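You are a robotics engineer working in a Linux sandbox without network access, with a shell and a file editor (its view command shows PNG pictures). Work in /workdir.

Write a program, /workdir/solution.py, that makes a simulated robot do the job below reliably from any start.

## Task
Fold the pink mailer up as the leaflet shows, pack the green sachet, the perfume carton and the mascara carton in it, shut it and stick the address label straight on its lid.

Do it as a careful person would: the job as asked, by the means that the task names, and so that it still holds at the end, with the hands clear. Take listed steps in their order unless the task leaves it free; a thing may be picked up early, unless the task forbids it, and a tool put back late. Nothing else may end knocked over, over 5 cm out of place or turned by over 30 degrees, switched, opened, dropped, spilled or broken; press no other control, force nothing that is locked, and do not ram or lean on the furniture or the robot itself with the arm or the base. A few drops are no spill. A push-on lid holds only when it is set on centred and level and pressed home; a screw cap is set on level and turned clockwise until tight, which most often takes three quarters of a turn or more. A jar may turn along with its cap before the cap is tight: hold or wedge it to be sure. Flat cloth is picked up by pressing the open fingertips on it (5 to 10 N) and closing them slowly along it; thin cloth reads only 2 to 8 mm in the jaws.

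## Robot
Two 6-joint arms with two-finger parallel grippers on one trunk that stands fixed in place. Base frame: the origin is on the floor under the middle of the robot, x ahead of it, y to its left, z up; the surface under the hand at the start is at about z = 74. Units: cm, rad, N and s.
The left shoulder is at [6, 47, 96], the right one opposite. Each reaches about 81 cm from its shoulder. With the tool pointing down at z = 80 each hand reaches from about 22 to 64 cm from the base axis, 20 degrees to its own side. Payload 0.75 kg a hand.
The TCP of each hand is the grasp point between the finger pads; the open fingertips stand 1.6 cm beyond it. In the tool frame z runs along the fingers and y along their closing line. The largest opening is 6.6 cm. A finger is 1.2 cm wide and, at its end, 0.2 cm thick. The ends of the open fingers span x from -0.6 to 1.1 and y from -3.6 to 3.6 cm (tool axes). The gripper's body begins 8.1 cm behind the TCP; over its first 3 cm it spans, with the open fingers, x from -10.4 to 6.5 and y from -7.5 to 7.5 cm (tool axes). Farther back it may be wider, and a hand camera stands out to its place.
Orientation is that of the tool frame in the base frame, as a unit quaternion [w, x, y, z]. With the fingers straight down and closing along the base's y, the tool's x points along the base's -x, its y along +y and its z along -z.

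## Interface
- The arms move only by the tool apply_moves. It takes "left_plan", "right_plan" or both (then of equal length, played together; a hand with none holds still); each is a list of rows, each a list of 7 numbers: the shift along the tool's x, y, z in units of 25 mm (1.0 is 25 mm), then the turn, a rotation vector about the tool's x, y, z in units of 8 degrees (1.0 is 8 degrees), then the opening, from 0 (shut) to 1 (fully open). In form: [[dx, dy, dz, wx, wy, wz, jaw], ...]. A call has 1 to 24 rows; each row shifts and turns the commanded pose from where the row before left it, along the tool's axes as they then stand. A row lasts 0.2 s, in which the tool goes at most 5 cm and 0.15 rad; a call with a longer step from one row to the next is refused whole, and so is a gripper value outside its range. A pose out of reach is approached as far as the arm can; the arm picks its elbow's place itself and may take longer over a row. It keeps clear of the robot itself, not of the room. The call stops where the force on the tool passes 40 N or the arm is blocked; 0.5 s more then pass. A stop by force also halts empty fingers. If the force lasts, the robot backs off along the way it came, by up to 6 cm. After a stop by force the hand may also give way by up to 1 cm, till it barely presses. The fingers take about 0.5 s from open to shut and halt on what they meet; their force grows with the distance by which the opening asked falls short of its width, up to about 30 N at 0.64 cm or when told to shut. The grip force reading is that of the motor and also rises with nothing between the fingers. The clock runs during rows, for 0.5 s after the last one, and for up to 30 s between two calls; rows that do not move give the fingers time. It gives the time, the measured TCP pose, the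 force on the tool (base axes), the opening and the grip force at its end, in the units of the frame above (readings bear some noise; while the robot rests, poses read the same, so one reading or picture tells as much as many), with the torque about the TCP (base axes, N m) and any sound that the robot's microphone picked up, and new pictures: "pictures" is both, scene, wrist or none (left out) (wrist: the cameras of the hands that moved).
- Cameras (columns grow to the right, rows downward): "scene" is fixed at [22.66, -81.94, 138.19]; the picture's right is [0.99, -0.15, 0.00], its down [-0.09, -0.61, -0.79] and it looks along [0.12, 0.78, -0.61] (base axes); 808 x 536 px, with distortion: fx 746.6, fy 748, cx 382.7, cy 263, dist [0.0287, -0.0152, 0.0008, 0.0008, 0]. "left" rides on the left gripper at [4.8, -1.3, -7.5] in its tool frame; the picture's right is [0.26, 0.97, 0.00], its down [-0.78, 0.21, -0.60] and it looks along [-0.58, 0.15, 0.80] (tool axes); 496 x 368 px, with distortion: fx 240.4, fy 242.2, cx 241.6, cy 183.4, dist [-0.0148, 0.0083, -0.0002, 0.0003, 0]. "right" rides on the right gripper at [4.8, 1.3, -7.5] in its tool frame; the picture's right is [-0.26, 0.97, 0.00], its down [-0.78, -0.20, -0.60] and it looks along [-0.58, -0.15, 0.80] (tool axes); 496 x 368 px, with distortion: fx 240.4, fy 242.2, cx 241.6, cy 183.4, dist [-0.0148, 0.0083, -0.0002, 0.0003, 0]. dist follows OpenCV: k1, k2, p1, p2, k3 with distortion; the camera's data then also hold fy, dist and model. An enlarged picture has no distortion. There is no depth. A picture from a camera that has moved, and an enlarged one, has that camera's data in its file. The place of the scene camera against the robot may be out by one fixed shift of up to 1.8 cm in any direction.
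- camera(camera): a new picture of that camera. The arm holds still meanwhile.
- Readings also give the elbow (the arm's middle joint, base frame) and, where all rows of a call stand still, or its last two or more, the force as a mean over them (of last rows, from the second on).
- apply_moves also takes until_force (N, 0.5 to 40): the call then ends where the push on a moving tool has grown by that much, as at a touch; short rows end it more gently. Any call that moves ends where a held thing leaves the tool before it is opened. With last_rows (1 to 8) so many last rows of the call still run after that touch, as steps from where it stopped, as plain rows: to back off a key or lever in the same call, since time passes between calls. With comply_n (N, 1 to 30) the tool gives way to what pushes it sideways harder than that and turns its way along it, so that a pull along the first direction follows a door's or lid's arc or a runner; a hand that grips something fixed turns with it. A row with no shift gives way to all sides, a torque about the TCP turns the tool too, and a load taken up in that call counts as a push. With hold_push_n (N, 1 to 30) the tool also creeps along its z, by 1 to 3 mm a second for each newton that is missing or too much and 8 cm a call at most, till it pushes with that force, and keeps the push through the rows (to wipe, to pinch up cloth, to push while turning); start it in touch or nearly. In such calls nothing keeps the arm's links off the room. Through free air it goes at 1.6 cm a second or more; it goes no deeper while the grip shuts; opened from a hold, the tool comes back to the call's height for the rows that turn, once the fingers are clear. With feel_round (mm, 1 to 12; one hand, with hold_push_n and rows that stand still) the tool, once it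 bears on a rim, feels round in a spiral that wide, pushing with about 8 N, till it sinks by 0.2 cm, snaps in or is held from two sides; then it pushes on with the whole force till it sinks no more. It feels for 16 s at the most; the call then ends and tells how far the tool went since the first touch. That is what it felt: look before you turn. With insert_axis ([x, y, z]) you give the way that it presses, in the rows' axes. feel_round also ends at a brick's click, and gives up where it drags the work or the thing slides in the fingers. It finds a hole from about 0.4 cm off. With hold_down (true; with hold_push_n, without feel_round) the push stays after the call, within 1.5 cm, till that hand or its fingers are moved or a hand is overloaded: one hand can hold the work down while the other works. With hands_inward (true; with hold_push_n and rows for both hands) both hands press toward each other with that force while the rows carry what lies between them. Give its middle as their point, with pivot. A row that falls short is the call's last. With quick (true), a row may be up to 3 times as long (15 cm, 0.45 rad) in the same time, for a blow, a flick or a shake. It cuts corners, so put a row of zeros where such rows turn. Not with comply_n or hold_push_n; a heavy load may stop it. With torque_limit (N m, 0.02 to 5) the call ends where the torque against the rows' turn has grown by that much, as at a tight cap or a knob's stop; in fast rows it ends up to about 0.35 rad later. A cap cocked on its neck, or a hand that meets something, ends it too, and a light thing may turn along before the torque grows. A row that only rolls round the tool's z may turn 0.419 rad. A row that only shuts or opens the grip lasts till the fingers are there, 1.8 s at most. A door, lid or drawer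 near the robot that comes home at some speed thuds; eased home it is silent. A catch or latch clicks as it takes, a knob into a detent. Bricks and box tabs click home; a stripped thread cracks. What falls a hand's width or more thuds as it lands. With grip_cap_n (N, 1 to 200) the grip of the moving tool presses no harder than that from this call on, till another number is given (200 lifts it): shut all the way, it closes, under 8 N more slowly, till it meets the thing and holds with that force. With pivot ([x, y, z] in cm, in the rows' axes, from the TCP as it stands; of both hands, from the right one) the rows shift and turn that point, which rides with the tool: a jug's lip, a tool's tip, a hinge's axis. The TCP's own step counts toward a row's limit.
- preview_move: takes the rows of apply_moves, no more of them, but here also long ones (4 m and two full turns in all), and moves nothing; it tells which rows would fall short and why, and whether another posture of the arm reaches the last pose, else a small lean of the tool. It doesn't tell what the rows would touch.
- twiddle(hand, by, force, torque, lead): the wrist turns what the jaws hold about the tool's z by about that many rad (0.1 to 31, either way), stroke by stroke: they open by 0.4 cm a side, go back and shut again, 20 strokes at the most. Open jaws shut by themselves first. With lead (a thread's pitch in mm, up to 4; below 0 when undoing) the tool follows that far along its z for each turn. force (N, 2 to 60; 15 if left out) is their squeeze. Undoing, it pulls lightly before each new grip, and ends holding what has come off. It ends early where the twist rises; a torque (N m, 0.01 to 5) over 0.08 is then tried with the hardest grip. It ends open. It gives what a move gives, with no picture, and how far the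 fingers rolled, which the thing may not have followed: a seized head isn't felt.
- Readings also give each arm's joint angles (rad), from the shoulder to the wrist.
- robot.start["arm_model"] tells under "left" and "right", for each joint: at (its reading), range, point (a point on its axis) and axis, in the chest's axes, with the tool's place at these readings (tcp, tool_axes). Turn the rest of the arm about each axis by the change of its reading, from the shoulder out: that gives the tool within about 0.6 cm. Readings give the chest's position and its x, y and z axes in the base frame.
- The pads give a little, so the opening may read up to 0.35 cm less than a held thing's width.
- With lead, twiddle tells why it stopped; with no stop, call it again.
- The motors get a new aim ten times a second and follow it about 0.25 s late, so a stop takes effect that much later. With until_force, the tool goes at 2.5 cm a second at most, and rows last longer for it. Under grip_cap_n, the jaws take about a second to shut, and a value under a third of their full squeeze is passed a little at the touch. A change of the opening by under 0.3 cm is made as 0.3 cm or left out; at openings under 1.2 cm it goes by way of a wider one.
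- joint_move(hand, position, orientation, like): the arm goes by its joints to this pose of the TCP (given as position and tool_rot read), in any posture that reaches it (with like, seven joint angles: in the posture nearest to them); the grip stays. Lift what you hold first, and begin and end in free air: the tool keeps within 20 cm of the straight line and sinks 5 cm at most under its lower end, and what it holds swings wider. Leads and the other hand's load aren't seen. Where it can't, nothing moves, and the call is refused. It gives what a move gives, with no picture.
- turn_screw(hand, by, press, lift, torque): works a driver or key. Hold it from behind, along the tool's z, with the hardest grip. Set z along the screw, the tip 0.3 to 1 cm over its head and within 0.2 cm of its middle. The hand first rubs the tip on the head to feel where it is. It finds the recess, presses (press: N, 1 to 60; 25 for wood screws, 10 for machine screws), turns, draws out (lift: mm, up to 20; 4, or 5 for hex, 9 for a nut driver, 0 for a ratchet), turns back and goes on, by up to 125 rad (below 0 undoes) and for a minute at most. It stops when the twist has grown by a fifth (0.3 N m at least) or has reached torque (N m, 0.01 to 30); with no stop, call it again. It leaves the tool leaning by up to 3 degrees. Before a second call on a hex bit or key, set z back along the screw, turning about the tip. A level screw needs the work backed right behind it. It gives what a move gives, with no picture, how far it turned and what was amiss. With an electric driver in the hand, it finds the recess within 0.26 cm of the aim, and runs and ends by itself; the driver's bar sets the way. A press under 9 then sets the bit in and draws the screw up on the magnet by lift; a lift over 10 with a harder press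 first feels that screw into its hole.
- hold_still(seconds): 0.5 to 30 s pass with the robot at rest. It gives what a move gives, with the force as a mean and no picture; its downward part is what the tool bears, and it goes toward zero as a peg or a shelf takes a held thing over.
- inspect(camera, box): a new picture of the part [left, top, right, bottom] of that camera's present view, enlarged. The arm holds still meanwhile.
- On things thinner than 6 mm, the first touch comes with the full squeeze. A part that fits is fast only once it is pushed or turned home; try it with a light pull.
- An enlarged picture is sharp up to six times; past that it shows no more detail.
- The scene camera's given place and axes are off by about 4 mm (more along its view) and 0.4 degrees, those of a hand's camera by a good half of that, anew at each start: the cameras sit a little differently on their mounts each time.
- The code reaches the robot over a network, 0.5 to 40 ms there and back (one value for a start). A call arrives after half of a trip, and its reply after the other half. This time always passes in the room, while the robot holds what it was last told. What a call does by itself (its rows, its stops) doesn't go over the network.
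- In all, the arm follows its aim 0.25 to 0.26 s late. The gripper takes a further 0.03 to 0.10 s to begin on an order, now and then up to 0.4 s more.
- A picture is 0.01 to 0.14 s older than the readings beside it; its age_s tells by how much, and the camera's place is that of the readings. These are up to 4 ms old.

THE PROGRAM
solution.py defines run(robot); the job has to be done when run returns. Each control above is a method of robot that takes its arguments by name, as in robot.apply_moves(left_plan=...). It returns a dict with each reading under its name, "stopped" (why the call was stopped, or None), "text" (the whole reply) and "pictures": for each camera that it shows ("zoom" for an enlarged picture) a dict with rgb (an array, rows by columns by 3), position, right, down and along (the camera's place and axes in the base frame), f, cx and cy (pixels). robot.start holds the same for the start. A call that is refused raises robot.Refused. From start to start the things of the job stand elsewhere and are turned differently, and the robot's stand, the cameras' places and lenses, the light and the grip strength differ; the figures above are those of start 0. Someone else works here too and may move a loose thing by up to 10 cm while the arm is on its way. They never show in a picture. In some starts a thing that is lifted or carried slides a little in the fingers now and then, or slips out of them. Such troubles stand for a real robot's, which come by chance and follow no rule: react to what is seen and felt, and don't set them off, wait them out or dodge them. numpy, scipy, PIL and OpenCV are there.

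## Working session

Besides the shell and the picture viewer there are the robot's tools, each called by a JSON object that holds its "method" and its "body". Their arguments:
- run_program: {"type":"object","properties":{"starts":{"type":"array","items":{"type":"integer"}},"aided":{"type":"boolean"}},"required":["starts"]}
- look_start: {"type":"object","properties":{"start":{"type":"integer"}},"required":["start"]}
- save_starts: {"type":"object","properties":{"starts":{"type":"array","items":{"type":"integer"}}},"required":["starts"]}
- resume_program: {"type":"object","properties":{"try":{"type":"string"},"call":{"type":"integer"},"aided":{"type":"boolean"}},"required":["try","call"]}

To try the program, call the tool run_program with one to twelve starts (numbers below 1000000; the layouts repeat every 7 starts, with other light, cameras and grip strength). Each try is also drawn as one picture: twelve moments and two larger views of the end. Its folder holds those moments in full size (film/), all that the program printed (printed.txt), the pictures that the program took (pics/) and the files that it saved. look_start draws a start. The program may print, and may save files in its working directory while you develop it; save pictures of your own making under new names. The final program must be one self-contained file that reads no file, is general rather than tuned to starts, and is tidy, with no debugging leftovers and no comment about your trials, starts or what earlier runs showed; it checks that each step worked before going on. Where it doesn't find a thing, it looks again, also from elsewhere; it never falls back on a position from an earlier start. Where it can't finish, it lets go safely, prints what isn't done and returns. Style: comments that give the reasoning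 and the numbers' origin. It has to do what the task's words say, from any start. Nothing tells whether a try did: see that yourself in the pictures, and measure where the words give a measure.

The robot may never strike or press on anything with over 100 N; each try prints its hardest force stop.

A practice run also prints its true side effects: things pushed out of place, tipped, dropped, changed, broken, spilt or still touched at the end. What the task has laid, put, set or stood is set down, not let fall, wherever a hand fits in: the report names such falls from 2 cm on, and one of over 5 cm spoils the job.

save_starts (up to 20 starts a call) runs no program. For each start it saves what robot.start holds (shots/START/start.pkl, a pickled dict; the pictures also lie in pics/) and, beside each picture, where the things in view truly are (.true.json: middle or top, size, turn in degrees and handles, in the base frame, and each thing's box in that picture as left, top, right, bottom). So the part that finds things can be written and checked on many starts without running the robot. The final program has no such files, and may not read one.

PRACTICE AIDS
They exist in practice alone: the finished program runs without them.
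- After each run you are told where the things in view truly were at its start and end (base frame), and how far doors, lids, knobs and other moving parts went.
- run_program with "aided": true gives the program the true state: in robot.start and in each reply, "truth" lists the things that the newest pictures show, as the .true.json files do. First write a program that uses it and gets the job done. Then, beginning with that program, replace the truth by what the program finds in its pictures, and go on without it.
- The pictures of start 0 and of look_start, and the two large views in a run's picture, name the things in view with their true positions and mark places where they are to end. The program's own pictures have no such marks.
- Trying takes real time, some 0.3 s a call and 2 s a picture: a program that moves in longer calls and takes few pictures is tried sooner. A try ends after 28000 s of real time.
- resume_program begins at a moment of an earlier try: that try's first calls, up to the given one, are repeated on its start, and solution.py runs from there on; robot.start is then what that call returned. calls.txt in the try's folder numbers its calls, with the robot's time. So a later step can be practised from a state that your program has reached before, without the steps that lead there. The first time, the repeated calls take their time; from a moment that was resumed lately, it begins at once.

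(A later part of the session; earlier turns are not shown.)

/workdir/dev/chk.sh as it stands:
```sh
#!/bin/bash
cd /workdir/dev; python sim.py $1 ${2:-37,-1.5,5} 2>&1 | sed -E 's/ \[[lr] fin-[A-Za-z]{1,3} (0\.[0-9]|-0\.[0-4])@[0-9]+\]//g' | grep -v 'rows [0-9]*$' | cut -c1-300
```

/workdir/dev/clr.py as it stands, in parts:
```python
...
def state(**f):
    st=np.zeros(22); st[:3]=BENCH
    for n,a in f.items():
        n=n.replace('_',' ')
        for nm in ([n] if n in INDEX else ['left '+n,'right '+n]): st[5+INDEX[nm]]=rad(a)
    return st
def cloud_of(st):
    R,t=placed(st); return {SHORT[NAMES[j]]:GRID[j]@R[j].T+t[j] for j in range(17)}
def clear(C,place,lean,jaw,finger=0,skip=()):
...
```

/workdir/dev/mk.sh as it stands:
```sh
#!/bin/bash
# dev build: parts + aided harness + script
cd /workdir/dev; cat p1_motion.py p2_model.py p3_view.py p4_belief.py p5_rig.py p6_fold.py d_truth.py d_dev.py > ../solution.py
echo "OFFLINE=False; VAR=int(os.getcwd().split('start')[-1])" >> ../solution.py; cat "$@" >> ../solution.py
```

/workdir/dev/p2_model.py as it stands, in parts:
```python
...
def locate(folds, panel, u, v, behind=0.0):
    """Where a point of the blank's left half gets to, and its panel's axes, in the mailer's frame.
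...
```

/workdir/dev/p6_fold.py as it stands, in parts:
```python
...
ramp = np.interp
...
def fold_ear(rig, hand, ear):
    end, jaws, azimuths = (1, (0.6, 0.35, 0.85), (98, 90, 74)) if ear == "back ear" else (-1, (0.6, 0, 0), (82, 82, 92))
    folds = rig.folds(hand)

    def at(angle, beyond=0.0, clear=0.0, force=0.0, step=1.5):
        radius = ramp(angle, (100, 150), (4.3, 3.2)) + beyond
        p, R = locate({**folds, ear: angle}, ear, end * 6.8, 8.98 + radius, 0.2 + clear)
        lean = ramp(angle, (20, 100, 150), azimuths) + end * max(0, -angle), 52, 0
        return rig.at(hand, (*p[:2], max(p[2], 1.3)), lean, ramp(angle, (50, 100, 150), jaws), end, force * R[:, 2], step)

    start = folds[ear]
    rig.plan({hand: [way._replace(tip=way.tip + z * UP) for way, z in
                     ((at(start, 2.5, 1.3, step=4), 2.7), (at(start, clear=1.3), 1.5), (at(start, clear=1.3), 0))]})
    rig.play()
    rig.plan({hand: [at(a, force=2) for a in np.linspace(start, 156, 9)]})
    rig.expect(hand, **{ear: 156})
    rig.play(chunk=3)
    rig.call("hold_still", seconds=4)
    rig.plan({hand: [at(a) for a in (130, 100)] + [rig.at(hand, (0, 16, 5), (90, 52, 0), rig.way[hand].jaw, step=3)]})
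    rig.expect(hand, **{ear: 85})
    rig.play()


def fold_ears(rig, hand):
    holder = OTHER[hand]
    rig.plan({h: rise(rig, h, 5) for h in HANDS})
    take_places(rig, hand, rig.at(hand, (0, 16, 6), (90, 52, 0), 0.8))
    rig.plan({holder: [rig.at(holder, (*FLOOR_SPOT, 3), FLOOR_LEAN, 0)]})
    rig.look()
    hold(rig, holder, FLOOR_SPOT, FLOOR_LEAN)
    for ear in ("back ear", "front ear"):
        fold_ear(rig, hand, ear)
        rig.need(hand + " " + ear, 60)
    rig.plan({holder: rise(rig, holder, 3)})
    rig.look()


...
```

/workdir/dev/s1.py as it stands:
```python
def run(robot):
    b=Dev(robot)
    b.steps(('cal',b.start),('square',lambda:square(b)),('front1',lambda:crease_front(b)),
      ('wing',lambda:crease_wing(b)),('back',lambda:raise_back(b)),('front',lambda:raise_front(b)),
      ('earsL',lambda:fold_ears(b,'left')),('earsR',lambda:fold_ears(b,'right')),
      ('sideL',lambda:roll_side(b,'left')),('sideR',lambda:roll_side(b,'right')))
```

```bash
cd /workdir/dev; cat > t10.py <<'E'
exec(open('/workdir/dev/clr.py').read())
for ear,end in (('back ear',1),('front ear',-1)):
 for ang,r in ((156,3.2),(130,3.7),(90,4.3),(45,4.3),(-10,4.3)):
  f=dict(front=83,back=82,wing=12,left_front_ear=85); f['left_'+ear.replace(' ','_')]=ang; C=cloud_of(state(**f)); C={k:C[k] for k in('Lw','Lfe','F','B','Lid','Lbe','Lo','Li')}
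  p,R=locate({'back':82,'front':83,ear:ang},ear,end*6.8,8.98+r,.2); res=[]
  for az,tilt,roll,jaw in product((50,60,70,80,90,100,110),(36,44,52),(-15,0,15),(0,0.3,.6)):
    c=clear(C,(*p[:2],1.3),(az,tilt,roll),jaw,end,skip=('fin-L'+ear[0]+'e','fin-Lo','fin-Li','fin-'+ear[0].upper())); res.append((c[0][0],az,tilt,roll,jaw,c[:2]))
  print(ear,ang,p); [print('  ',x) for x in sorted(res)[::-1][:4]]
E
time python t10.py
```

```text
back ear 156 [4.3 6.1 1.5]
   (-0.1, 60, 52, 0, 0, [(-0.1, 'rail-Lw'), (0.2, 'fin-Lfe')])
   (-0.1, 50, 44, 15, 0.3, [(-0.1, 'cube-Lfe'), (0.0, 'fin-Lfe')])
   (-0.2, 60, 52, 15, 0, [(-0.2, 'fin-Lfe'), (-0.1, 'brkt-Lw')])
   (-0.3, 80, 52, 15, 0.3, [(-0.3, 'brkt-Lw'), (-0.3, 'rail-Lw')])
back ear 130 [2.9 6.8 1.7]
   (0.1, 70, 52, 0, 0, [(0.1, 'rail-Lw'), (0.2, 'fin-Lfe')])
   (0.1, 50, 36, 15, 0.6, [(0.1, 'cube-F'), (0.1, 'cube-Lfe')])
   (0.1, 50, 36, 15, 0.3, [(0.1, 'q5'), (0.2, 'brkt-Lid')])
   (0.0, 70, 52, 15, 0, [(0.0, 'fin-Lfe'), (0.4, 'brkt-Lw')])
back ear 90 [1.6 9.2 1.9]
   (1.1, 90, 52, 0, 0, [(1.1, 'fin-Lfe'), (1.1, 'rail-Lw')])
   (0.9, 80, 52, 0, 0, [(0.9, 'fin-Lfe'), (1.6, 'cube-Li')])
   (0.8, 70, 52, 15, 0, [(0.8, 'fin-Lfe'), (1.3, 'cube-Li')])
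   (0.7, 80, 52, 15, 0, [(0.7, 'brkt-Lw'), (1.1, 'fin-Lfe')])
back ear 45 [ 2.9 12.2  1.7]
   (2.0, 90, 44, 0, 0.6, [(2.0, 'q5'), (2.2, 'rail-Lw')])
   (2.0, 90, 44, 0, 0.3, [(2.0, 'q5'), (2.1, 'brkt-Lw')])
   (1.7, 100, 44, 0, 0.6, [(1.7, 'rail-Lw'), (2.3, 'q5')])
   (1.7, 100, 44, 0, 0.3, [(1.7, 'brkt-Lw'), (1.7, 'rail-Lw')])
back ear -10 [ 6.8 13.2  1.1]
   (1.9, 110, 52, 15, 0.6, [(1.9, 'cube-table'), (2.1, 'fin-table')])
   (1.9, 110, 52, 0, 0.6, [(1.9, 'cube-table'), (2.3, 'fin-table')])
   (1.9, 110, 52, 0, 0.3, [(1.9, 'cube-table'), (2.3, 'fin-table')])
   (1.9, 110, 52, 0, 0, [(1.9, 'cube-table'), (2.3, 'fin-table')])
front ear 156 [-4.3  6.1  1.5]
   (1.7, 90, 44, 0, 0.3, [(1.7, 'q5'), (1.8, 'rail-Lw')])
   (1.7, 90, 44, -15, 0.3, [(1.7, 'q5'), (1.7, 'rail-Lw')])
   (1.6, 100, 36, -15, 0, [(1.6, 'rail-Lw'), (1.8, 'q5')])
   (1.6, 90, 52, 0, 0.3, [(1.6, 'cube-Li'), (1.7, 'cube-Lo')])
front ear 130 [-2.9  6.8  1.6]
   (1.6, 80, 52, 0, 0, [(1.6, 'cube-Li'), (1.9, 'cube-Lo')])
   (1.5, 90, 44, -15, 0, [(1.5, 'rail-Lw'), (1.7, 'q5')])
   (1.4, 80, 44, 15, 0.6, [(1.4, 'q5'), (1.4, 'rail-Lw')])
   (1.4, 80, 44, 15, 0.3, [(1.4, 'q5'), (1.4, 'rail-Lw')])
front ear 90 [-1.5  9.2  1.8]
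   (1.6, 80, 52, 0, 0.6, [(1.6, 'cube-Li'), (1.9, 'cube-table')])
   (1.6, 80, 52, 0, 0.3, [(1.6, 'cube-Li'), (1.9, 'cube-table')])
   (1.6, 80, 52, 0, 0, [(1.6, 'cube-Li'), (1.9, 'cube-table')])
   (1.5, 80, 44, 15, 0.6, [(1.5, 'q5'), (1.7, 'brkt-Lw')])
front ear 45 [-2.9 12.2  1.6]
   (2.2, 100, 44, 15, 0, [(2.2, 'q5'), (2.4, 'fin-table')])
   (2.0, 100, 44, 15, 0.3, [(2.0, 'fin-table'), (2.2, 'q5')])
   (2.0, 100, 44, -15, 0, [(2.0, 'rail-Lw'), (2.2, 'q5')])
   (1.9, 90, 44, 15, 0.3, [(1.9, 'q5'), (2.0, 'fin-table')])
front ear -10 [-6.7 13.2  1.2]
   (2.4, 110, 44, 15, 0, [(2.4, 'fin-table'), (2.4, 'q5')])
   (2.4, 110, 44, 0, 0.3, [(2.4, 'q5'), (2.6, 'fin-table')])
   (2.4, 110, 44, 0, 0, [(2.4, 'q5'), (2.6, 'fin-table')])
   (2.4, 110, 44, -15, 0.6, [(2.4, 'fin-table'), (2.4, 'q5')])
real	0m6.036s
user	0m6.167s
sys	0m0.035s
```

```bash
cd /workdir/dev; python - <<'E'
s=open('p6_fold.py').read()
s=s.replace('''(1, (0.6, 0.35, 0.85), (98, 90, 74))''','''(1, (0.6, 0.35, 0.5), (98, 86, 71))''')
s=s.replace('''+ end * max(0, -angle), 52, 0
''','''+ end * max(0, -angle), 53, ramp(angle, (80, 120), (0, 15 * (end > 0)))
''').replace("np.linspace(start, 156, 9)","np.linspace(start, 152, 9)").replace("{ear: 156}","{ear: 152}")
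open('p6_fold.py','w').write(s)
E
./chk.sh s1.py | sed -n '20,28p'; ./mk.sh s1.py
```

```text
fold_ear:266 rows 11 [l rail-Lw 0.3@10] [l brkt-Lw 0.6@10]
fold_ear:270 rows 6 [l rail-Lw 0.6@0] [l fin-Lbe -0.5@0]
fold_ear:270 rows 6 [l fin-Lfe -0.6@0]
== earsL t 101
fold_ear:266 rows 11 [r rail-Rw 0.6@10]
fold_ear:270 rows 6 [r fin-Rbe -0.5@0]
fold_ear:270 rows 6 [r fin-Rfe -0.6@0]
== earsR t 122
roll_side:316 rows 13 [l rail-feeder 0.6@0]
```

{"method": "run_program", "body": {"starts": [1,2], "aided": true}}

```text
start 1: the program ran to its end; ended at 271 s after 124 calls; force stops 0; side effects: none; picture: runs/031_start1/film.png
truly, at the start (base frame, cm): pink mailer middle [35.0, -4.4, 74.1], turned -60.0 degrees; green sachet middle [48.2, -32.6, 78.4], turned -91.0 degrees; pink mailer inside top [35.4, -4.2, 74.3], turned -60.0 degrees; perfume carton middle [40.7, -32.4, 77.2], turned -89.0 degrees; mascara carton middle [33.2, -32.3, 77.2], turned -83.0 degrees; address label middle [39.2, 38.8, 81.5], turned -110.0 degrees; sample block middle [40.2, -32.4, 75.2], turned -91.0 degrees; pink mailer left outer wall middle [28.8, 6.4, 74.1], turned to -0.0 degrees (shut 90.0, open 0.0); pink mailer right inner wall middle [44.7, -21.3, 74.1], turned to 0.0 degrees (shut 90.0, open 0.0); pink mailer left back ear middle [36.9, 9.9, 74.1], turned to 0.0 degrees (shut 90.0, open 0.0); pink mailer right wall top middle [43.0, -18.3, 74.1], turned to 0.0 degrees (shut 90.0, open 0.0); pink mailer back wall middle [42.7, 0.0, 74.1], turned to -0.0 degrees (shut 90.0, open 0.0); pink mailer right front ear middle [33.2, -18.7, 74.1], turned to -0.0 degrees (shut 90.0, open 0.0); pink mailer left wall top middle [27.1, 9.5, 74.1], turned to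 0.0 degrees (shut 90.0, open 0.0); pink mailer right outer wall middle [41.3, -15.3, 74.1], turned to -0.0 degrees (shut 90.0, open 0.0); pink mailer left front ear middle [21.8, 1.3, 74.1], turned to -0.0 degrees (shut 90.0, open 0.0)
truly, at the end (base frame, cm): pink mailer middle [38.8, 0.2, 74.1], turned -90.0 degrees; green sachet middle [48.2, -32.6, 78.4], turned -91.0 degrees; pink mailer inside top [39.2, 0.2, 74.3], turned -90.0 degrees; perfume carton middle [40.7, -32.4, 77.2], turned -89.0 degrees; mascara carton middle [33.2, -32.3, 77.2], turned -83.0 degrees; address label middle [39.2, 38.8, 81.5], turned -110.0 degrees; pink mailer right front ear middle [34.9, -8.8, 77.6], turned to 87.8 degrees (shut 90.0, open 0.0); pink mailer right back ear middle [43.3, -8.7, 77.9], turned to 92.3 degrees (shut 90.0, open 0.0); pink mailer left front ear middle [34.9, 9.3, 77.6], turned to 87.9 degrees (shut 90.0, open 0.0); pink mailer right lid wing middle [49.2, -10.3, 85.0], turned to 0.1 degrees (shut 90.0, open 0.0); pink mailer right outer wall middle [38.8, -12.3, 74.2], turned to 0.2 degrees (shut 90.0, open 0.0); pink mailer left inner wall middle [38.8, 18.9, 76.3], turned to 41.6 degrees (shut 90.0, open 0.0); pink mailer right inner wall middle [38.7, -18.2, 76.4], turned to 46.0 degrees (shut 90.0, open 0.0); pink mailer left back ear middle [43.4, 9.2, 77.9], turned to 91.1 degrees (shut 90.0, open 0.0); pink mailer left wall top middle [38.8, 16.2, 74.2], turned to -0.0 degrees (shut 90.0, open 0.0); pink mailer right wall top middle [38.7, -15.7, 74.2], turned to 0.3 degrees (shut 90.0, open 0.0)
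truly, parts that move: pink mailer left outer wall turns from 90 (shut) to 0 (open) degrees: -0 at the start, -0.1 to 2 on the way, 0.4 at the end; pink mailer right inner wall turns from 90 (shut) to 0 (open) degrees: 0 at the start, -0.2 to 90 on the way, 46 at the end; pink mailer left back ear turns from 90 (shut) to 0 (open) degrees: 0 at the start, -1 to 158.9 on the way, 91.1 at the end; pink mailer right wall top turns from 90 (shut) to 0 (open) degrees: 0 at the start, -0.5 to 12.8 on the way, 0.3 at the end; pink mailer back wall turns from 90 (shut) to 0 (open) degrees: -0 at the start, -0 to 142.4 on the way, 66.2 at the end; pink mailer right front ear turns from 90 (shut) to 0 (open) degrees: -0 at the start, -28.7 to 157.3 on the way, 87.8 at the end; pink mailer left wall top turns from 90 (shut) to 0 (open) degrees: 0 at the start, -0.2 to 12.6 on the way, -0 at the end; pink mailer right outer wall turns from 90 (shut) to 0 (open) degrees: -0 at the start, -0.1 to 2.2 on the way, 0.2 at the end
0.3 F -2 14 21 w0.0; r 0.2 18.6 4.2 F -4 17 1 w6.6; F=77 B=66 Li=42 Lfe=88 Lbe=91 Lw=3 Rt=13 Ri=15 Rfe=90 Rbe=92 | 38.8 -0.1 -0.9
107 240.8 l -1.2 3.0 0.2 F -2 9 19 w0.0; r 0.1 13.7 7.4 F -3 6 9 w6.5; F=77 B=66 Li=42 Lfe=88 Lbe=91 Lw=3 Rt=4 Ri=83 Rfe=90 Rbe=92 | 38.8 -0.1 -0.9
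108 242.6 l -1.2 3.0 0.2 F 0 6 20 w0.0; r -0.2 11.4 7.3 F -5 5 0 w6.6; F=77 B=66 Li=42 Lfe=88 Lbe=91 Lw=3 Rt=3 Ri=90 Rfe=90 Rbe=92 | 38.8 -0.1 -0.9
109 245.3 l -1.3 3.1 1.9 F -0 1 -4 w0.0; r 0.1 19.0 8.3 F -0 0 -4 w6.6; F=77 B=66 Li=42 Lfe=88 Lbe=91 Lw=3 Ri=42 Rfe=90 Rbe=92 | 38.8 0.0 -0.9
110 246.2 l -1.1 2.8 2.9 F 4 -5 -5 w0.0; r 0.1 18.7 9.4 F -0 0 -4 w6.6; F=77 B=66 Li=42 Lfe=88 Lbe=91 Lw=3 Ri=42 Rfe=90 Rbe=92 | 38.8 0.0 -0.9
111 251.6 l -1.2 2.9 0.3 F 1 -0 6 w0.0; r -0.1 22.1 3.4 F 1 -0 3 w0.0; F=77 B=66 Li=42 Lfe=88 Lbe=91 Lw=3 Ri=42 Rfe=90 Rbe=92 | 38.8 -0.0 -0.9
112 252.5 l -1.2 2.9 0.3 F -5 6 15 w0.0; F=77 B=66 Li=42 Lfe=88 Lbe=91 Lw=3 Ri=42 Rfe=90 Rbe=92 | 38.8 -0.0 -0.9
  touch left 0.27 -> 0.28
113 255.6 l -1.0 3.1 0.3 F -1 7 20 w0.0; r -0.9 12.3 7.5 F -5 4 1 w2.8; F=77 B=66 Li=42 Lfe=88 Lbe=91 Lw=3 Ri=46 Rfe=90 Rbe=92 | 39.0 0.1 0.5
114 256.9 l -1.0 3.0 0.3 F -1 4 20 w0.0; r -0.5 10.2 6.4 F -4 5 3 w6.4; F=77 B=66 Li=42 Lfe=88 Lbe=91 Lw=3 Ri=46 Rfe=90 Rbe=92 | 39.0 0.1 0.4
115 258.3 l -1.0 3.1 0.3 F -1 2 19 w0.0; r -0.3 8.0 4.6 F -5 5 2 w6.4; F=77 B=66 Li=42 Lfe=88 Lbe=91 Lw=3 Ri=46 Rfe=90 Rbe=92 | 39.0 0.1 0.4
116 259.5 l -1.0 3.1 0.3 F -3 3 18 w0.0; r -0.1 8.0 3.9 F -5 5 2 w5.7; F=77 B=66 Li=42 Lfe=88 Lbe=91 Lw=3 Ri=46 Rfe=90 Rbe=92 | 39.0 0.1 0.4
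117 260.7 l -1.0 3.1 0.3 F -1 0 20 w0.0; r 0.0 8.6 3.1 F -5 5 1 w5.1; F=77 B=66 Li=42 Lfe=88 Lbe=91 Lw=3 Ri=46 Rfe=90 Rbe=92 | 39.0 0.1 0.4
118 263.1 l -3.0 13.8 11.3 F 5 -5 -1 w0.0; F=77 B=66 Li=42 Lfe=88 Lbe=91 Lw=3 Ri=46 Rfe=90 Rbe=92 | 38.9 0.2 0.4
119 263.8 r 0.1 8.3 3.1 F -5 6 2 w4.2; F=77 B=66 Li=42 Lfe=88 Lbe=91 Lw=3 Ri=46 Rfe=90 Rbe=92 | 38.9 0.2 0.4
120 265.0 r 0.2 8.7 2.7 F -5 6 2 w3.3; F=77 B=66 Li=42 Lfe=88 Lbe=91 Lw=3 Ri=46 Rfe=90 Rbe=92 | 38.9 0.2 0.4
121 266.3 r 0.4 9.2 2.3 F -5 6 2 w2.3; F=77 B=66 Li=42 Lfe=88 Lbe=91 Lw=3 Ri=46 Rfe=90 Rbe=92 | 38.9 0.2 0.4
122 267.5 r 0.4 9.7 2.1 F -5 7 1 w1.4; F=77 B=66 Li=42 Lfe=88 Lbe=91 Lw=3 Ri=46 Rfe=90 Rbe=92 | 38.9 0.2 0.4
123 269.0 r 0.4 9.1 2.0 F -4 6 1 w0.0; F=78 B=66 Li=42 Lfe=88 Lbe=91 Lw=3 Ri=46 Rfe=88 Rbe=92 | 38.8 0.2 -0.1
124 271.4 r 0.1 9.2 9.9 F 1 0 -3 w4.0; F=78 B=66 Li=42 Lfe=88 Lbe=91 Lw=3 Ri=46 Rfe=88 Rbe=92 | 38.8 0.2 -0.2
== mark sideR call 124 t 271.4

start 2: the program ran to its end; ended at 312 s after 148 calls; force stops 0; side effects: none; picture: runs/031_start2/film.png
truly, at the start (base frame, cm): pink mailer middle [37.0, -1.5, 74.1], turned -85.0 degrees; green sachet middle [46.6, -34.2, 78.4], turned -90.0 degrees; pink mailer inside top [37.4, -1.5, 74.3], turned -85.0 degrees; perfume carton middle [39.1, -34.2, 77.2], turned -87.0 degrees; mascara carton middle [31.6, -34.2, 77.2], turned -81.0 degrees; address label middle [38.8, 37.5, 81.5], turned -105.0 degrees; pink mailer left outer wall middle [35.8, 10.9, 74.1], turned to -0.0 degrees (shut 90.0, open 0.0); pink mailer left front ear middle [27.3, 9.2, 74.1], turned to -0.0 degrees (shut 90.0, open 0.0); pink mailer front wall middle [28.2, -2.3, 74.1], turned to 0.0 degrees (shut 90.0, open 0.0); pink mailer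 left wall top middle [35.5, 14.4, 74.1], turned to 0.0 degrees (shut 90.0, open 0.0); pink mailer left back ear middle [44.6, 10.7, 74.1], turned to 0.0 degrees (shut 90.0, open 0.0); pink mailer back wall middle [45.7, -0.7, 74.1], turned to -0.0 degrees (shut 90.0, open 0.0); pink mailer left inner wall middle [35.2, 17.8, 74.1], turned to 0.0 degrees (shut 90.0, open 0.0); pink mailer right outer wall middle [38.1, -14.0, 74.1], turned to -0.0 degrees (shut 90.0, open 0.0); pink mailer right front ear middle [29.4, -13.7, 74.1], turned to -0.0 degrees (shut 90.0, open 0.0); pink mailer left lid wing middle [53.4, 10.5, 74.1], turned to 0.0 degrees (shut 90.0, open 0.0)
truly, at the end (base frame, cm): pink mailer middle [38.5, 0.6, 74.1], turned -92.0 degrees; green sachet middle [46.6, -34.2, 78.4], turned -90.0 degrees; pink mailer inside top [38.9, 0.5, 74.3], turned -92.0 degrees; perfume carton middle [39.1, -34.2, 77.2], turned -87.0 degrees; mascara carton middle [31.6, -34.2, 77.2], turned -81.0 degrees; address label middle [38.8, 37.5, 81.5], turned -105.0 degrees; pink mailer right front ear middle [34.4, -8.5, 77.6], turned to 85.1 degrees (shut 90.0, open 0.0); pink mailer right back ear middle [42.8, -8.4, 77.9], turned to 92.9 degrees (shut 90.0, open 0.0); pink mailer left front ear middle [35.0, 9.8, 77.6], turned to 87.7 degrees (shut 90.0, open 0.0); pink mailer right lid wing middle [48.6, -10.3, 85.0], turned to 0.4 degrees (shut 90.0, open 0.0); pink mailer right outer wall middle [38.2, -11.9, 74.2], turned to 0.0 degrees (shut 90.0, open 0.0); pink mailer left inner wall middle [39.1, 19.2, 76.2], turned to 41.5 degrees (shut 90.0, open 0.0); pink mailer left back ear middle [43.3, 9.4, 77.9], turned to 91.3 degrees (shut 90.0, open 0.0); pink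 mailer left outer wall middle [38.9, 13.1, 74.2], turned to 0.2 degrees (shut 90.0, open 0.0); pink mailer left wall top middle [39.0, 16.5, 74.2], turned to -0.1 degrees (shut 90.0, open 0.0); pink mailer right inner wall middle [38.0, -18.0, 76.3], turned to 42.7 degrees (shut 90.0, open 0.0)
truly, parts that move: pink mailer left outer wall turns from 90 (shut) to 0 (open) degrees: -0 at the start, -0.1 to 2.5 on the way, 0.2 at the end; pink mailer left front ear turns from 90 (shut) to 0 (open) degrees: -0 at the start, -27.9 to 156.1 on the way, 87.7 at the end; pink mailer front wall turns from 90 (shut) to 0 (open) degrees: 0 at the start, 0 to 147.1 on the way, 77.9 at the end; pink mailer left wall top turns from 90 (shut) to 0 (open) degrees: 0 at the start, -0.2 to 12.9 on the way, -0.1 at the end; pink mailer left back ear turns from 90 (shut) to 0 (open) degrees: 0 at the start, -12.9 to 158.9 on the way, 91.3 at the end; pink mailer back wall turns from 90 (shut) to 0 (open) degrees: -0 at the start, -0.1 to 139 on the way, 67 at the end; pink mailer left inner wall turns from 90 (shut) to 0 (open) degrees: 0 at the start, 0 to 84.1 on the way, 41.5 at the end; pink mailer right outer wall turns from 90 (shut) to 0 (open) degrees: -0 at the start, -0.1 to 2.4 on the way, 0 at the end
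; r 0.3 18.3 4.5 F -4 16 2 w6.6; F=77 B=67 Li=42 Lfe=88 Lbe=91 Lw=18 Rt=13 Ri=19 Rfe=91 Rbe=93 | 38.6 0.1 -2.6
131 281.1 l -1.2 2.8 0.3 F 0 7 20 w0.0; r 0.1 13.2 7.4 F -4 6 9 w6.6; F=77 B=67 Li=42 Lfe=88 Lbe=91 Lw=18 Rt=4 Ri=85 Rfe=91 Rbe=93 | 38.6 0.1 -2.6
132 282.6 l -1.2 2.8 0.3 F -1 6 20 w0.0; r -0.4 11.0 7.3 F -5 4 1 w6.6; F=77 B=67 Li=42 Lfe=88 Lbe=91 Lw=18 Ri=43 Rfe=91 Rbe=93 | 38.6 0.1 -2.6
133 285.4 l -1.3 2.9 1.9 F 2 -2 -3 w0.0; r 0.1 18.8 8.3 F 0 1 -3 w6.6; F=77 B=67 Li=42 Lfe=88 Lbe=91 Lw=18 Ri=43 Rfe=91 Rbe=93 | 38.5 0.2 -2.5
134 286.3 l -1.2 2.7 2.9 F 8 -7 -3 w0.0; r 0.1 18.5 9.5 F -1 1 -4 w6.6; F=77 B=67 Li=42 Lfe=88 Lbe=91 Lw=18 Ri=43 Rfe=91 Rbe=93 | 38.5 0.2 -2.5
135 291.7 l -1.3 2.8 0.3 F 2 -1 6 w0.0; r -0.0 22.0 3.4 F 0 -1 3 w0.0; F=77 B=67 Li=42 Lfe=88 Lbe=91 Lw=18 Ri=43 Rfe=91 Rbe=93 | 38.5 0.2 -2.5
136 292.6 l -1.3 2.7 0.3 F -2 2 14 w0.0; F=77 B=67 Li=42 Lfe=88 Lbe=91 Lw=18 Ri=43 Rfe=91 Rbe=93 | 38.5 0.2 -2.5
  touch left 0.28 -> 0.28
137 295.7 l -1.1 2.9 0.3 F -2 6 20 w0.0; r -0.9 12.2 7.5 F -5 3 1 w2.8; F=77 B=67 Li=42 Lfe=88 Lbe=91 Lw=18 Ri=43 Rfe=91 Rbe=93 | 38.7 0.5 -1.1
138 297.2 l -1.1 2.9 0.3 F -4 6 19 w0.0; r -0.3 10.1 6.3 F -3 4 2 w6.4; F=77 B=67 Li=42 Lfe=88 Lbe=91 Lw=18 Ri=43 Rfe=91 Rbe=93 | 38.7 0.4 -1.1
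139 298.6 l -1.0 2.9 0.3 F -3 3 18 w0.0; r -0.3 7.8 4.6 F -3 5 1 w6.4; F=77 B=67 Li=42 Lfe=88 Lbe=91 Lw=18 Ri=43 Rfe=91 Rbe=93 | 38.7 0.4 -1.1
140 299.3 l -1.1 2.9 0.3 F -0 -0 21 w0.0; r -0.1 7.9 3.8 F -5 6 2 w5.7; F=77 B=67 Li=42 Lfe=88 Lbe=91 Lw=18 Ri=43 Rfe=91 Rbe=93 | 38.7 0.4 -1.1
141 300.1 l -1.1 2.9 0.3 F -1 0 20 w0.0; r 0.3 8.5 2.9 F -4 5 0 w5.2; F=77 B=67 Li=42 Lfe=88 Lbe=91 Lw=18 Ri=43 Rfe=91 Rbe=93 | 38.7 0.4 -1.0
142 302.4 l -3.0 13.9 11.2 F 6 -5 -1 w0.0; F=77 B=67 Li=42 Lfe=88 Lbe=91 Lw=18 Ri=43 Rfe=91 Rbe=93 | 38.7 0.6 -1.0
143 303.7 r 0.2 8.0 3.2 F -5 7 2 w4.3; F=77 B=67 Li=42 Lfe=88 Lbe=91 Lw=18 Ri=43 Rfe=91 Rbe=93 | 38.7 0.6 -1.0
144 304.4 r 0.4 8.5 2.7 F -4 6 2 w3.4; F=77 B=67 Li=42 Lfe=88 Lbe=91 Lw=18 Ri=43 Rfe=91 Rbe=93 | 38.7 0.6 -1.0
145 305.6 r 0.5 9.1 2.3 F -4 7 2 w2.4; F=77 B=67 Li=42 Lfe=88 Lbe=91 Lw=18 Ri=43 Rfe=91 Rbe=93 | 38.7 0.6 -1.0
146 306.9 r 0.5 9.5 2.1 F -6 6 2 w1.4; F=77 B=67 Li=42 Lfe=88 Lbe=91 Lw=18 Ri=43 Rfe=91 Rbe=93 | 38.7 0.6 -1.0
147 308.4 r 0.5 8.9 2.1 F -6 6 2 w0.0; F=78 B=67 Li=42 Lfe=88 Lbe=91 Lw=18 Ri=43 Rfe=85 Rbe=93 | 38.5 0.6 -1.6
148 311.6 r 0.2 9.0 9.7 F 1 1 -3 w4.0; F=78 B=67 Li=42 Lfe=88 Lbe=91 Lw=18 Ri=43 Rfe=85 Rbe=93 | 38.5 0.6 -1.6
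== mark sideR call 148 t 311.6
```

```bash
cd /workdir; sed -n '1,200p' runs/031_start1/printed.txt | sed -n '20,100p' | cut -c1-170; grep mark runs/031_start2/printed.txt
```

```text
14 37.6 l 17.2 10.9 1.5 F -4 18 -1 w6.6; r 17.3 3.1 0.3 F -6 13 19 w0.0; F=9 | 38.3 1.2 -0.0
15 39.8 l 14.0 5.1 4.6 F -0 -0 -4 w6.6; r 17.2 3.0 0.3 F -4 10 18 w0.0; F=9 Lw=4 | 38.3 1.3 -0.1
16 40.5 l 14.8 5.1 5.2 F -9 6 1 w6.6; r 17.3 3.0 0.3 F 3 4 18 w0.0; F=9 Lw=4 | 38.3 1.3 -0.0
17 42.6 l 17.1 11.5 5.9 F 1 -0 -4 w6.6; r 17.0 3.2 1.7 F 11 -7 -6 w0.0; F=9 Lw=4 | 38.0 1.1 -0.5
18 43.6 l 17.1 11.6 5.9 F 8 -4 -1 w6.6; r 17.0 3.3 2.3 F 10 -7 -4 w0.0; F=9 Lw=4 | 38.0 1.1 -0.5
== mark wing call 18 t 43.6
19 49.0 l 16.2 14.0 11.6 F 9 -2 -4 w6.6; r 0.3 -2.9 2.7 F -3 8 3 w0.0; F=9 Lw=4 | 38.0 1.1 -0.5
20 51.9 l 16.5 12.4 3.4 F -6 3 3 w6.6; r 0.3 -2.8 0.3 F -3 6 17 w0.0; F=9 Lw=4 | 38.0 1.1 -0.4
  touch right 0.32 -> 0.35
21 54.2 l 16.9 7.0 2.8 F -7 8 6 w6.6; r 0.4 -2.9 0.4 F -2 5 21 w0.0; F=9 B=5 Lw=18 | 38.0 1.2 -0.7
22 56.2 l 11.6 6.2 8.8 F 9 -3 -7 w6.6; F=9 B=41 Lid=4 Lw=20 | 38.0 1.1 -0.7
23 58.9 l -0.8 7.7 9.9 F 6 -2 -5 w6.6; F=9 B=106 Lid=4 Lw=9 | 38.0 1.2 -0.7
24 61.4 l 2.0 5.1 10.8 F 3 -3 8 w0.2; F=9 B=109 Lid=-2 Lw=3 | 38.0 1.2 -0.8
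25 62.8 r 0.3 -2.5 0.7 F 2 -5 -5 w0.0; F=9 B=109 Lid=-2 Lw=3 | 38.0 1.2 -0.8
26 64.9 r -4.1 20.1 5.3 F 1 -5 -3 w0.0; F=9 B=109 Lid=-2 Lw=3 | 38.0 1.2 -0.7
27 66.2 l -1.5 5.2 9.0 F 3 -3 1 w0.2; F=9 B=129 Lid=-2 Lw=3 | 37.8 1.3 -1.3
28 67.5 l -3.2 5.4 7.0 F 3 -0 10 w0.2; F=9 B=139 Lid=6 Lw=3 | 37.9 1.4 -2.2
30 76.7 l 6.6 5.5 11.4 F -5 1 5 w0.2; F=9 B=89 Lid=-4 Lw=3 | 39.0 0.8 3.0 z74.4 t1
31 78.6 l 6.7 14.8 16.1 F 5 -2 -4 w4.6; F=9 B=89 Lw=3 | 40.0 1.0 0.1
== mark back call 31 t 78.6
32 84.0 l -5.6 15.0 13.3 F -5 5 0 w6.6; r -1.1 16.1 8.9 F 1 -1 3 w0.0; F=9 B=89 Lw=3 | 39.0 0.8 3.6
33 86.7 l -9.5 -2.5 5.5 F -5 9 2 w6.6; r 2.1 7.5 2.9 F -5 4 2 w0.0; F=9 B=81 Lw=3 | 39.0 0.8 3.6
34 88.2 r 2.1 7.6 0.3 F -5 1 13 w0.0; F=9 B=81 Lw=3 | 39.0 0.9 3.6
  touch right 0.25 -> 0.27
35 90.4 l -8.3 -2.2 0.5 F -13 6 -0 w6.6; r 2.1 7.7 0.3 F 6 -2 16 w0.0; F=11 B=81 Lw=3 | 39.1 0.8 3.2
36 92.5 l -6.7 -2.2 3.4 F -10 4 -0 w6.6; r 2.1 7.7 0.3 F 1 1 16 w0.0; F=43 B=81 Lw=3 | 39.2 0.8 2.8
37 94.2 l -2.5 -2.3 5.0 F -10 12 2 w6.6; r 2.1 7.7 0.3 F -1 2 19 w0.0; F=88 B=81 Lw=3 | 39.2 0.8 2.8
38 95.8 l -0.1 -1.9 3.8 F -7 9 15 w2.0; r 2.2 7.7 0.3 F 3 1 19 w0.0; F=144 B=80 Lfe=-16 Lw=3 Rfe=-16 | 39.4 0.9 1.2
40 104.8 l -4.3 -2.2 9.4 F 1 -0 -4 w6.6; r 0.1 9.2 2.9 F 5 -4 -5 w0.0; F=86 B=78 Lfe=-29 Lw=3 Rfe=-13 | 39.0 0.3 0.1
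== mark front call 40 t 104.8
41 110.2 l -6.1 13.9 12.3 F 5 -2 -3 w5.2; r -6.0 14.1 12.0 F -1 1 -0 w0.0; F=86 B=78 Lfe=-29 Lw=3 Rfe=-13 | 38.9 0.3 0.2
42 113.3 l -0.1 15.6 6.2 F -5 1 2 w5.2; r -0.9 2.8 2.7 F 0 -0 2 w0.0; F=86 B=78 Lfe=-13 Lw=3 Rfe=-13 | 38.9 0.3 0.2
43 114.8 r -1.1 3.0 0.2 F -1 2 18 w0.0; F=86 B=78 Lfe=-13 Lw=3 Rfe=-13 | 38.9 0.3 0.2
  touch right 0.24 -> 0.26
44 116.3 l 5.2 13.0 1.5 F -5 2 3 w4.0; r -1.1 3.0 0.3 F -3 3 20 w0.0; F=86 B=78 Lfe=-13 Lw=3 Rfe=-13 | 38.9 0.3 0.2
45 117.5 l 1.2 12.3 1.9 F 7 -1 -3 w4.0; F=86 B=78 Lfe=-13 Lbe=48 Lw=3 Rfe=-13 | 38.9 0.3 0.2
46 118.6 l 0.1 9.0 2.4 F 3 -0 -5 w2.8; F=86 B=79 Lfe=-13 Lbe=96 Lw=3 Rfe=-13 | 38.9 0.3 0.2
47 119.7 l 1.1 6.8 2.8 F -2 3 -1 w2.5; F=86 B=74 Lfe=-13 Lbe=123 Lw=3 Rfe=-13 | 38.9 0.3 0.2
48 120.6 l 2.9 5.3 2.2 F -5 5 4 w3.3; F=86 B=68 Lfe=-13 Lbe=157 Lw=3 Rfe=-13 | 38.9 0.3 0.2
50 126.9 l -0.1 15.8 5.2 F 4 -3 -5 w3.4; F=86 B=68 Lfe=-13 Lbe=91 Lw=3 Rfe=-13 | 38.9 0.3 0.2
51 128.8 l -6.1 13.3 1.6 F -3 4 4 w3.8; F=86 B=68 Lfe=-13 Lbe=91 Lw=3 Rfe=-13 | 38.9 0.3 0.2
52 130.1 l -3.1 13.0 1.8 F -6 2 4 w3.9; F=88 B=68 Lfe=17 Lbe=91 Lw=3 Rfe=-13 | 38.9 0.3 0.2
53 131.2 l -1.3 12.1 1.9 F -6 2 3 w3.9; F=88 B=68 Lfe=49 Lbe=91 Lw=3 Rfe=-13 | 38.9 0.3 0.2
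54 132.3 l -0.9 9.5 2.1 F -3 4 4 w1.6; F=86 B=68 Lfe=91 Lbe=91 Lw=3 Rfe=-13 | 38.9 0.3 0.2
55 133.4 l -2.0 7.2 1.9 F -4 3 3 w0.0; F=82 B=68 Lfe=120 Lbe=91 Lw=3 Rfe=-13 | 38.9 0.3 0.2
56 134.3 l -4.4 5.9 1.6 F -3 4 3 w0.0; F=75 B=68 Lfe=155 Lbe=91 Lw=3 Rfe=-13 | 38.9 0.3 0.2
58 140.5 l -0.1 15.9 5.3 F 0 0 -5 w0.0; F=75 B=68 Lfe=90 Lbe=91 Lw=3 Rfe=-13 | 38.9 0.3 0.2
59 141.9 r -1.2 3.1 2.5 F 1 -1 -4 w0.0; F=75 B=68 Lfe=90 Lbe=91 Lw=3 Rfe=-13 | 38.9 0.2 0.2
== mark earsL call 59 t 141.9
60 147.2 l -1.2 2.8 9.3 F -5 5 1 w0.0; r 0.1 15.9 6.3 F -5 1 3 w5.3; F=75 B=68 Lfe=90 Lbe=91 Lw=3 Rfe=-13 | 38.9 0.2 0.1
61 148.4 l -1.0 2.7 3.3 F 0 -1 3 w0.0; F=75 B=68 Lfe=90 Lbe=91 Lw=3 Rfe=-13 | 38.9 0.2 0.0
62 149.9 l -1.3 2.9 0.2 F -3 5 16 w0.0; F=75 B=68 Lfe=90 Lbe=91 Lw=3 Rfe=-13 | 38.9 0.2 0.0
  touch left 0.23 -> 0.25
63 151.4 l -1.3 2.9 0.3 F -4 4 18 w0.0; r 5.6 13.4 1.3 F -5 3 3 w3.9; F=75 B=68 Lfe=90 Lbe=91 Lw=3 Rfe=-13 | 38.9 0.2 0.0
64 152.6 r 1.6 12.5 2.0 F 7 -1 -5 w4.0; F=75 B=74 Lfe=90 Lbe=91 Lw=3 Rfe=-13 Rbe=44 | 38.9 0.2 0.0
65 153.9 r 0.7 9.2 2.9 F 2 2 -4 w2.8; F=75 B=75 Lfe=90 Lbe=91 Lw=3 Rfe=-13 Rbe=93 | 38.9 0.2 0.0
66 155.0 r 1.7 7.0 3.4 F -4 4 2 w2.5; F=75 B=72 Lfe=90 Lbe=91 Lw=3 Rfe=-13 Rbe=123 | 38.9 0.2 0.0
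67 155.9 r 3.3 5.4 2.3 F -5 4 4 w3.2; F=75 B=67 Lfe=90 Lbe=91 Lw=3 Rfe=-13 Rbe=159 | 38.9 0.2 0.0
69 162.1 r 0.0 16.1 5.1 F 4 -2 -4 w3.4; F=75 B=66 Lfe=90 Lbe=91 Lw=3 Rfe=-13 Rbe=92 | 38.9 0.2 0.0
70 164.1 r -6.1 13.6 1.5 F -2 2 4 w3.9; F=75 B=66 Lfe=90 Lbe=91 Lw=3 Rfe=-13 Rbe=92 | 38.9 0.2 0.0
71 165.2 r -3.1 13.5 1.7 F -5 1 3 w4.0; F=85 B=66 Lfe=90 Lbe=91 Lw=3 Rfe=15 Rbe=92 | 38.9 0.2 0.0
72 166.4 r -1.4 12.6 2.1 F -5 3 3 w4.0; F=86 B=66 Lfe=90 Lbe=91 Lw=3 Rfe=45 Rbe=92 | 38.9 0.2 0.0
73 167.5 r -1.0 9.8 2.6 F -4 4 3 w1.6; F=87 B=66 Lfe=90 Lbe=91 Lw=3 Rfe=88 Rbe=92 | 38.9 0.2 0.0
74 168.6 r -2.2 7.5 2.3 F -4 3 2 w0.0; F=81 B=66 Lfe=90 Lbe=91 Lw=3 Rfe=120 Rbe=92 | 38.9 0.2 0.0
75 169.5 r -4.4 6.1 1.7 F -3 3 4 w0.0; F=77 B=66 Lfe=90 Lbe=91 Lw=3 Rfe=157 Rbe=92 | 38.9 0.2 0.0
77 175.8 r 0.2 16.1 5.1 F -2 1 -4 w0.0; F=77 B=66 Lfe=90 Lbe=91 Lw=3 Rfe=91 Rbe=92 | 38.9 0.2 0.0
78 177.1 l -1.3 2.9 3.1 F 2 -3 -5 w0.0; F=77 B=66 Lfe=90 Lbe=91 Lw=3 Rfe=91 Rbe=92 | 38.8 0.2 0.1
== mark earsR call 78 t 177.1
79 182.4 l -6.2 13.8 12.3 F -4 3 1 w4.7; r -5.7 13.9 12.4 F 3 -3 -2 w0.0; F=77 B=66 Lfe=90 Lbe=91 Lw=3 Rfe=91 Rbe=92 | 38.8 0.2 0.0
80 185.8 l -0.3 19.9 5.3 F -0 -0 3 w6.6; r -1.0 3.0 3.0 F 0 -1 3 w0.0; F=77 B=66 Lfe=90 Lbe=91 Lw=3 Rfe=91 Rbe=92 | 38.8 0.2 0.0
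81 187.3 r -1.1 3.1 0.3 F -2 4 17 w0.0; F=77 B=66 Lfe=90 Lbe=91 Lw=3 Rfe=91 Rbe=92 | 38.8 0.2 0.0
  touch right 0.26 -> 0.27
82 189.6 l -0.4 19.3 1.6 F -4 19 -4 w6.6; r -1.0 3.2 0.3 F -6 18 23 w0.0; F=77 B=66 Lo=2 Lfe=90 Lbe=91 Lw=3 Rfe=91 Rbe=92 | 38.8 0.2 0.0
83 191.7 l -0.2 18.4 4.4 F -5 17 1 w6.6; r -0.9 3.1 0.3 F -3 16 24 w0.0; F=77 B=66 Lt=13 Li=18 Lfe=90 Lbe=91 Lw=3 Rfe=91 Rbe=92 | 38.9 0.2 -0.4
84 193.8 l -0.3 13.4 7.5 F -4 5 7 w6.5; r -1.0 3.1 0.3 F -4 11 25 w0.0; F=77 B=66 Lt=6 Li=83 Lfe=90 Lbe=91 Lw=3 Rfe=91 Rbe=92 | 38.9 0.2 -0.4
85 195.5 l -0.7 10.9 7.4 F -5 5 1 w6.6; r -0.9 3.2 0.3 F -5 11 24 w0.0; F=77 B=66 Li=42 Lfe=90 Lbe=91 Lw=3 Rfe=91 Rbe=92 | 38.9 0.2 -0.4
86 198.2 l -0.2 18.7 8.5 F -1 -1 -4 w6.6; r -1.1 3.2 1.6 F 1 -0 -4 w0.0; F=77 B=66 Li=42 Lfe=90 Lbe=91 Lw=3 Rfe=91 Rbe=92 | 38.8 0.2 -0.3
87 199.2 l -0.2 18.7 9.6 F -0 1 -4 w6.6; r -1.2 3.1 2.3 F 2 -1 -3 w0.0; F=77 B=66 Li=42 Lfe=90 Lbe=91 Lw=3 Rfe=91 Rbe=92 | 38.8 0.2 -0.3
88 204.6 l -0.3 21.8 3.5 F 1 -1 2 w0.0; r -1.0 2.9 0.3 F 0 0 10 w0.0; F=77 B=66 Li=42 Lfe=90 Lbe=91 Lw=3 Rfe=91 Rbe=92 | 38.9 0.2 -0.3
89 205.5 r -1.0 2.9 0.4 F 1 1 17 w0.0; F=77 B=66 Li=42 Lfe=90 Lbe=91 Lw=3 Rfe=91 Rbe=92 | 38.9 0.2 -0.3
  touch right 0.38 -> 0.38
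== mark cal call 2 t 6.4
== mark square call 4 t 12.6
== mark front1 call 10 t 25.9
== mark wing call 28 t 58.1
== mark back call 41 t 93.3
== mark front call 50 t 119.5
== mark earsL call 69 t 156.6
== mark earsR call 88 t 191.4
== mark sideL call 111 t 238.7
== mark sideR call 148 t 311.6
```

```bash
cd /workdir; sed -n '100,106p' runs/031_start1/printed.txt | cut -c1-170; ls runs/031_start1/film
```

```text
  touch right 0.38 -> 0.38
90 208.6 l -1.3 12.2 7.7 F -5 4 1 w2.8; r -0.8 3.2 0.3 F -2 7 24 w0.0; F=77 B=66 Li=42 Lfe=90 Lbe=91 Lw=3 Rfe=90 Rbe=92 | 39.1 0.0 -1.6
91 209.9 l -0.7 10.0 6.5 F -5 4 2 w6.5; r -0.8 3.1 0.3 F -3 7 22 w0.0; F=77 B=66 Li=42 Lfe=90 Lbe=91 Lw=3 Rfe=90 Rbe=92 | 39.1 0.0 -1.6
92 211.2 l -0.5 7.8 5.0 F -4 5 2 w6.5; r -0.8 3.1 0.3 F -1 3 22 w0.0; F=77 B=66 Li=42 Lfe=90 Lbe=91 Lw=3 Rfe=90 Rbe=92 | 39.1 0.0 -1.6
93 212.4 l -0.4 7.8 4.1 F -6 5 1 w5.7; r -0.8 3.1 0.3 F -3 3 21 w0.0; F=77 B=66 Li=42 Lfe=90 Lbe=91 Lw=3 Rfe=90 Rbe=92 | 39.1 0.0 -1.6
94 213.7 l -0.2 8.3 3.2 F -5 6 1 w5.2; r -0.8 3.1 0.3 F -1 -1 23 w0.0; F=77 B=66 Li=42 Lfe=90 Lbe=91 Lw=3 Rfe=90 Rbe=92 | 39.1 0.0 -1.6
95 216.0 r -2.8 14.3 11.0 F 6 -5 -2 w0.0; F=77 B=66 Li=42 Lfe=90 Lbe=91 Lw=3 Rfe=90 Rbe=92 | 38.9 -0.1 -1.6
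00_0s.png
01_17s.png
02_34s.png
03_49s.png
04_74s.png
05_93s.png
06_127s.png
07_160s.png
08_198s.png
09_221s.png
10_260s.png
11_271s.png
```

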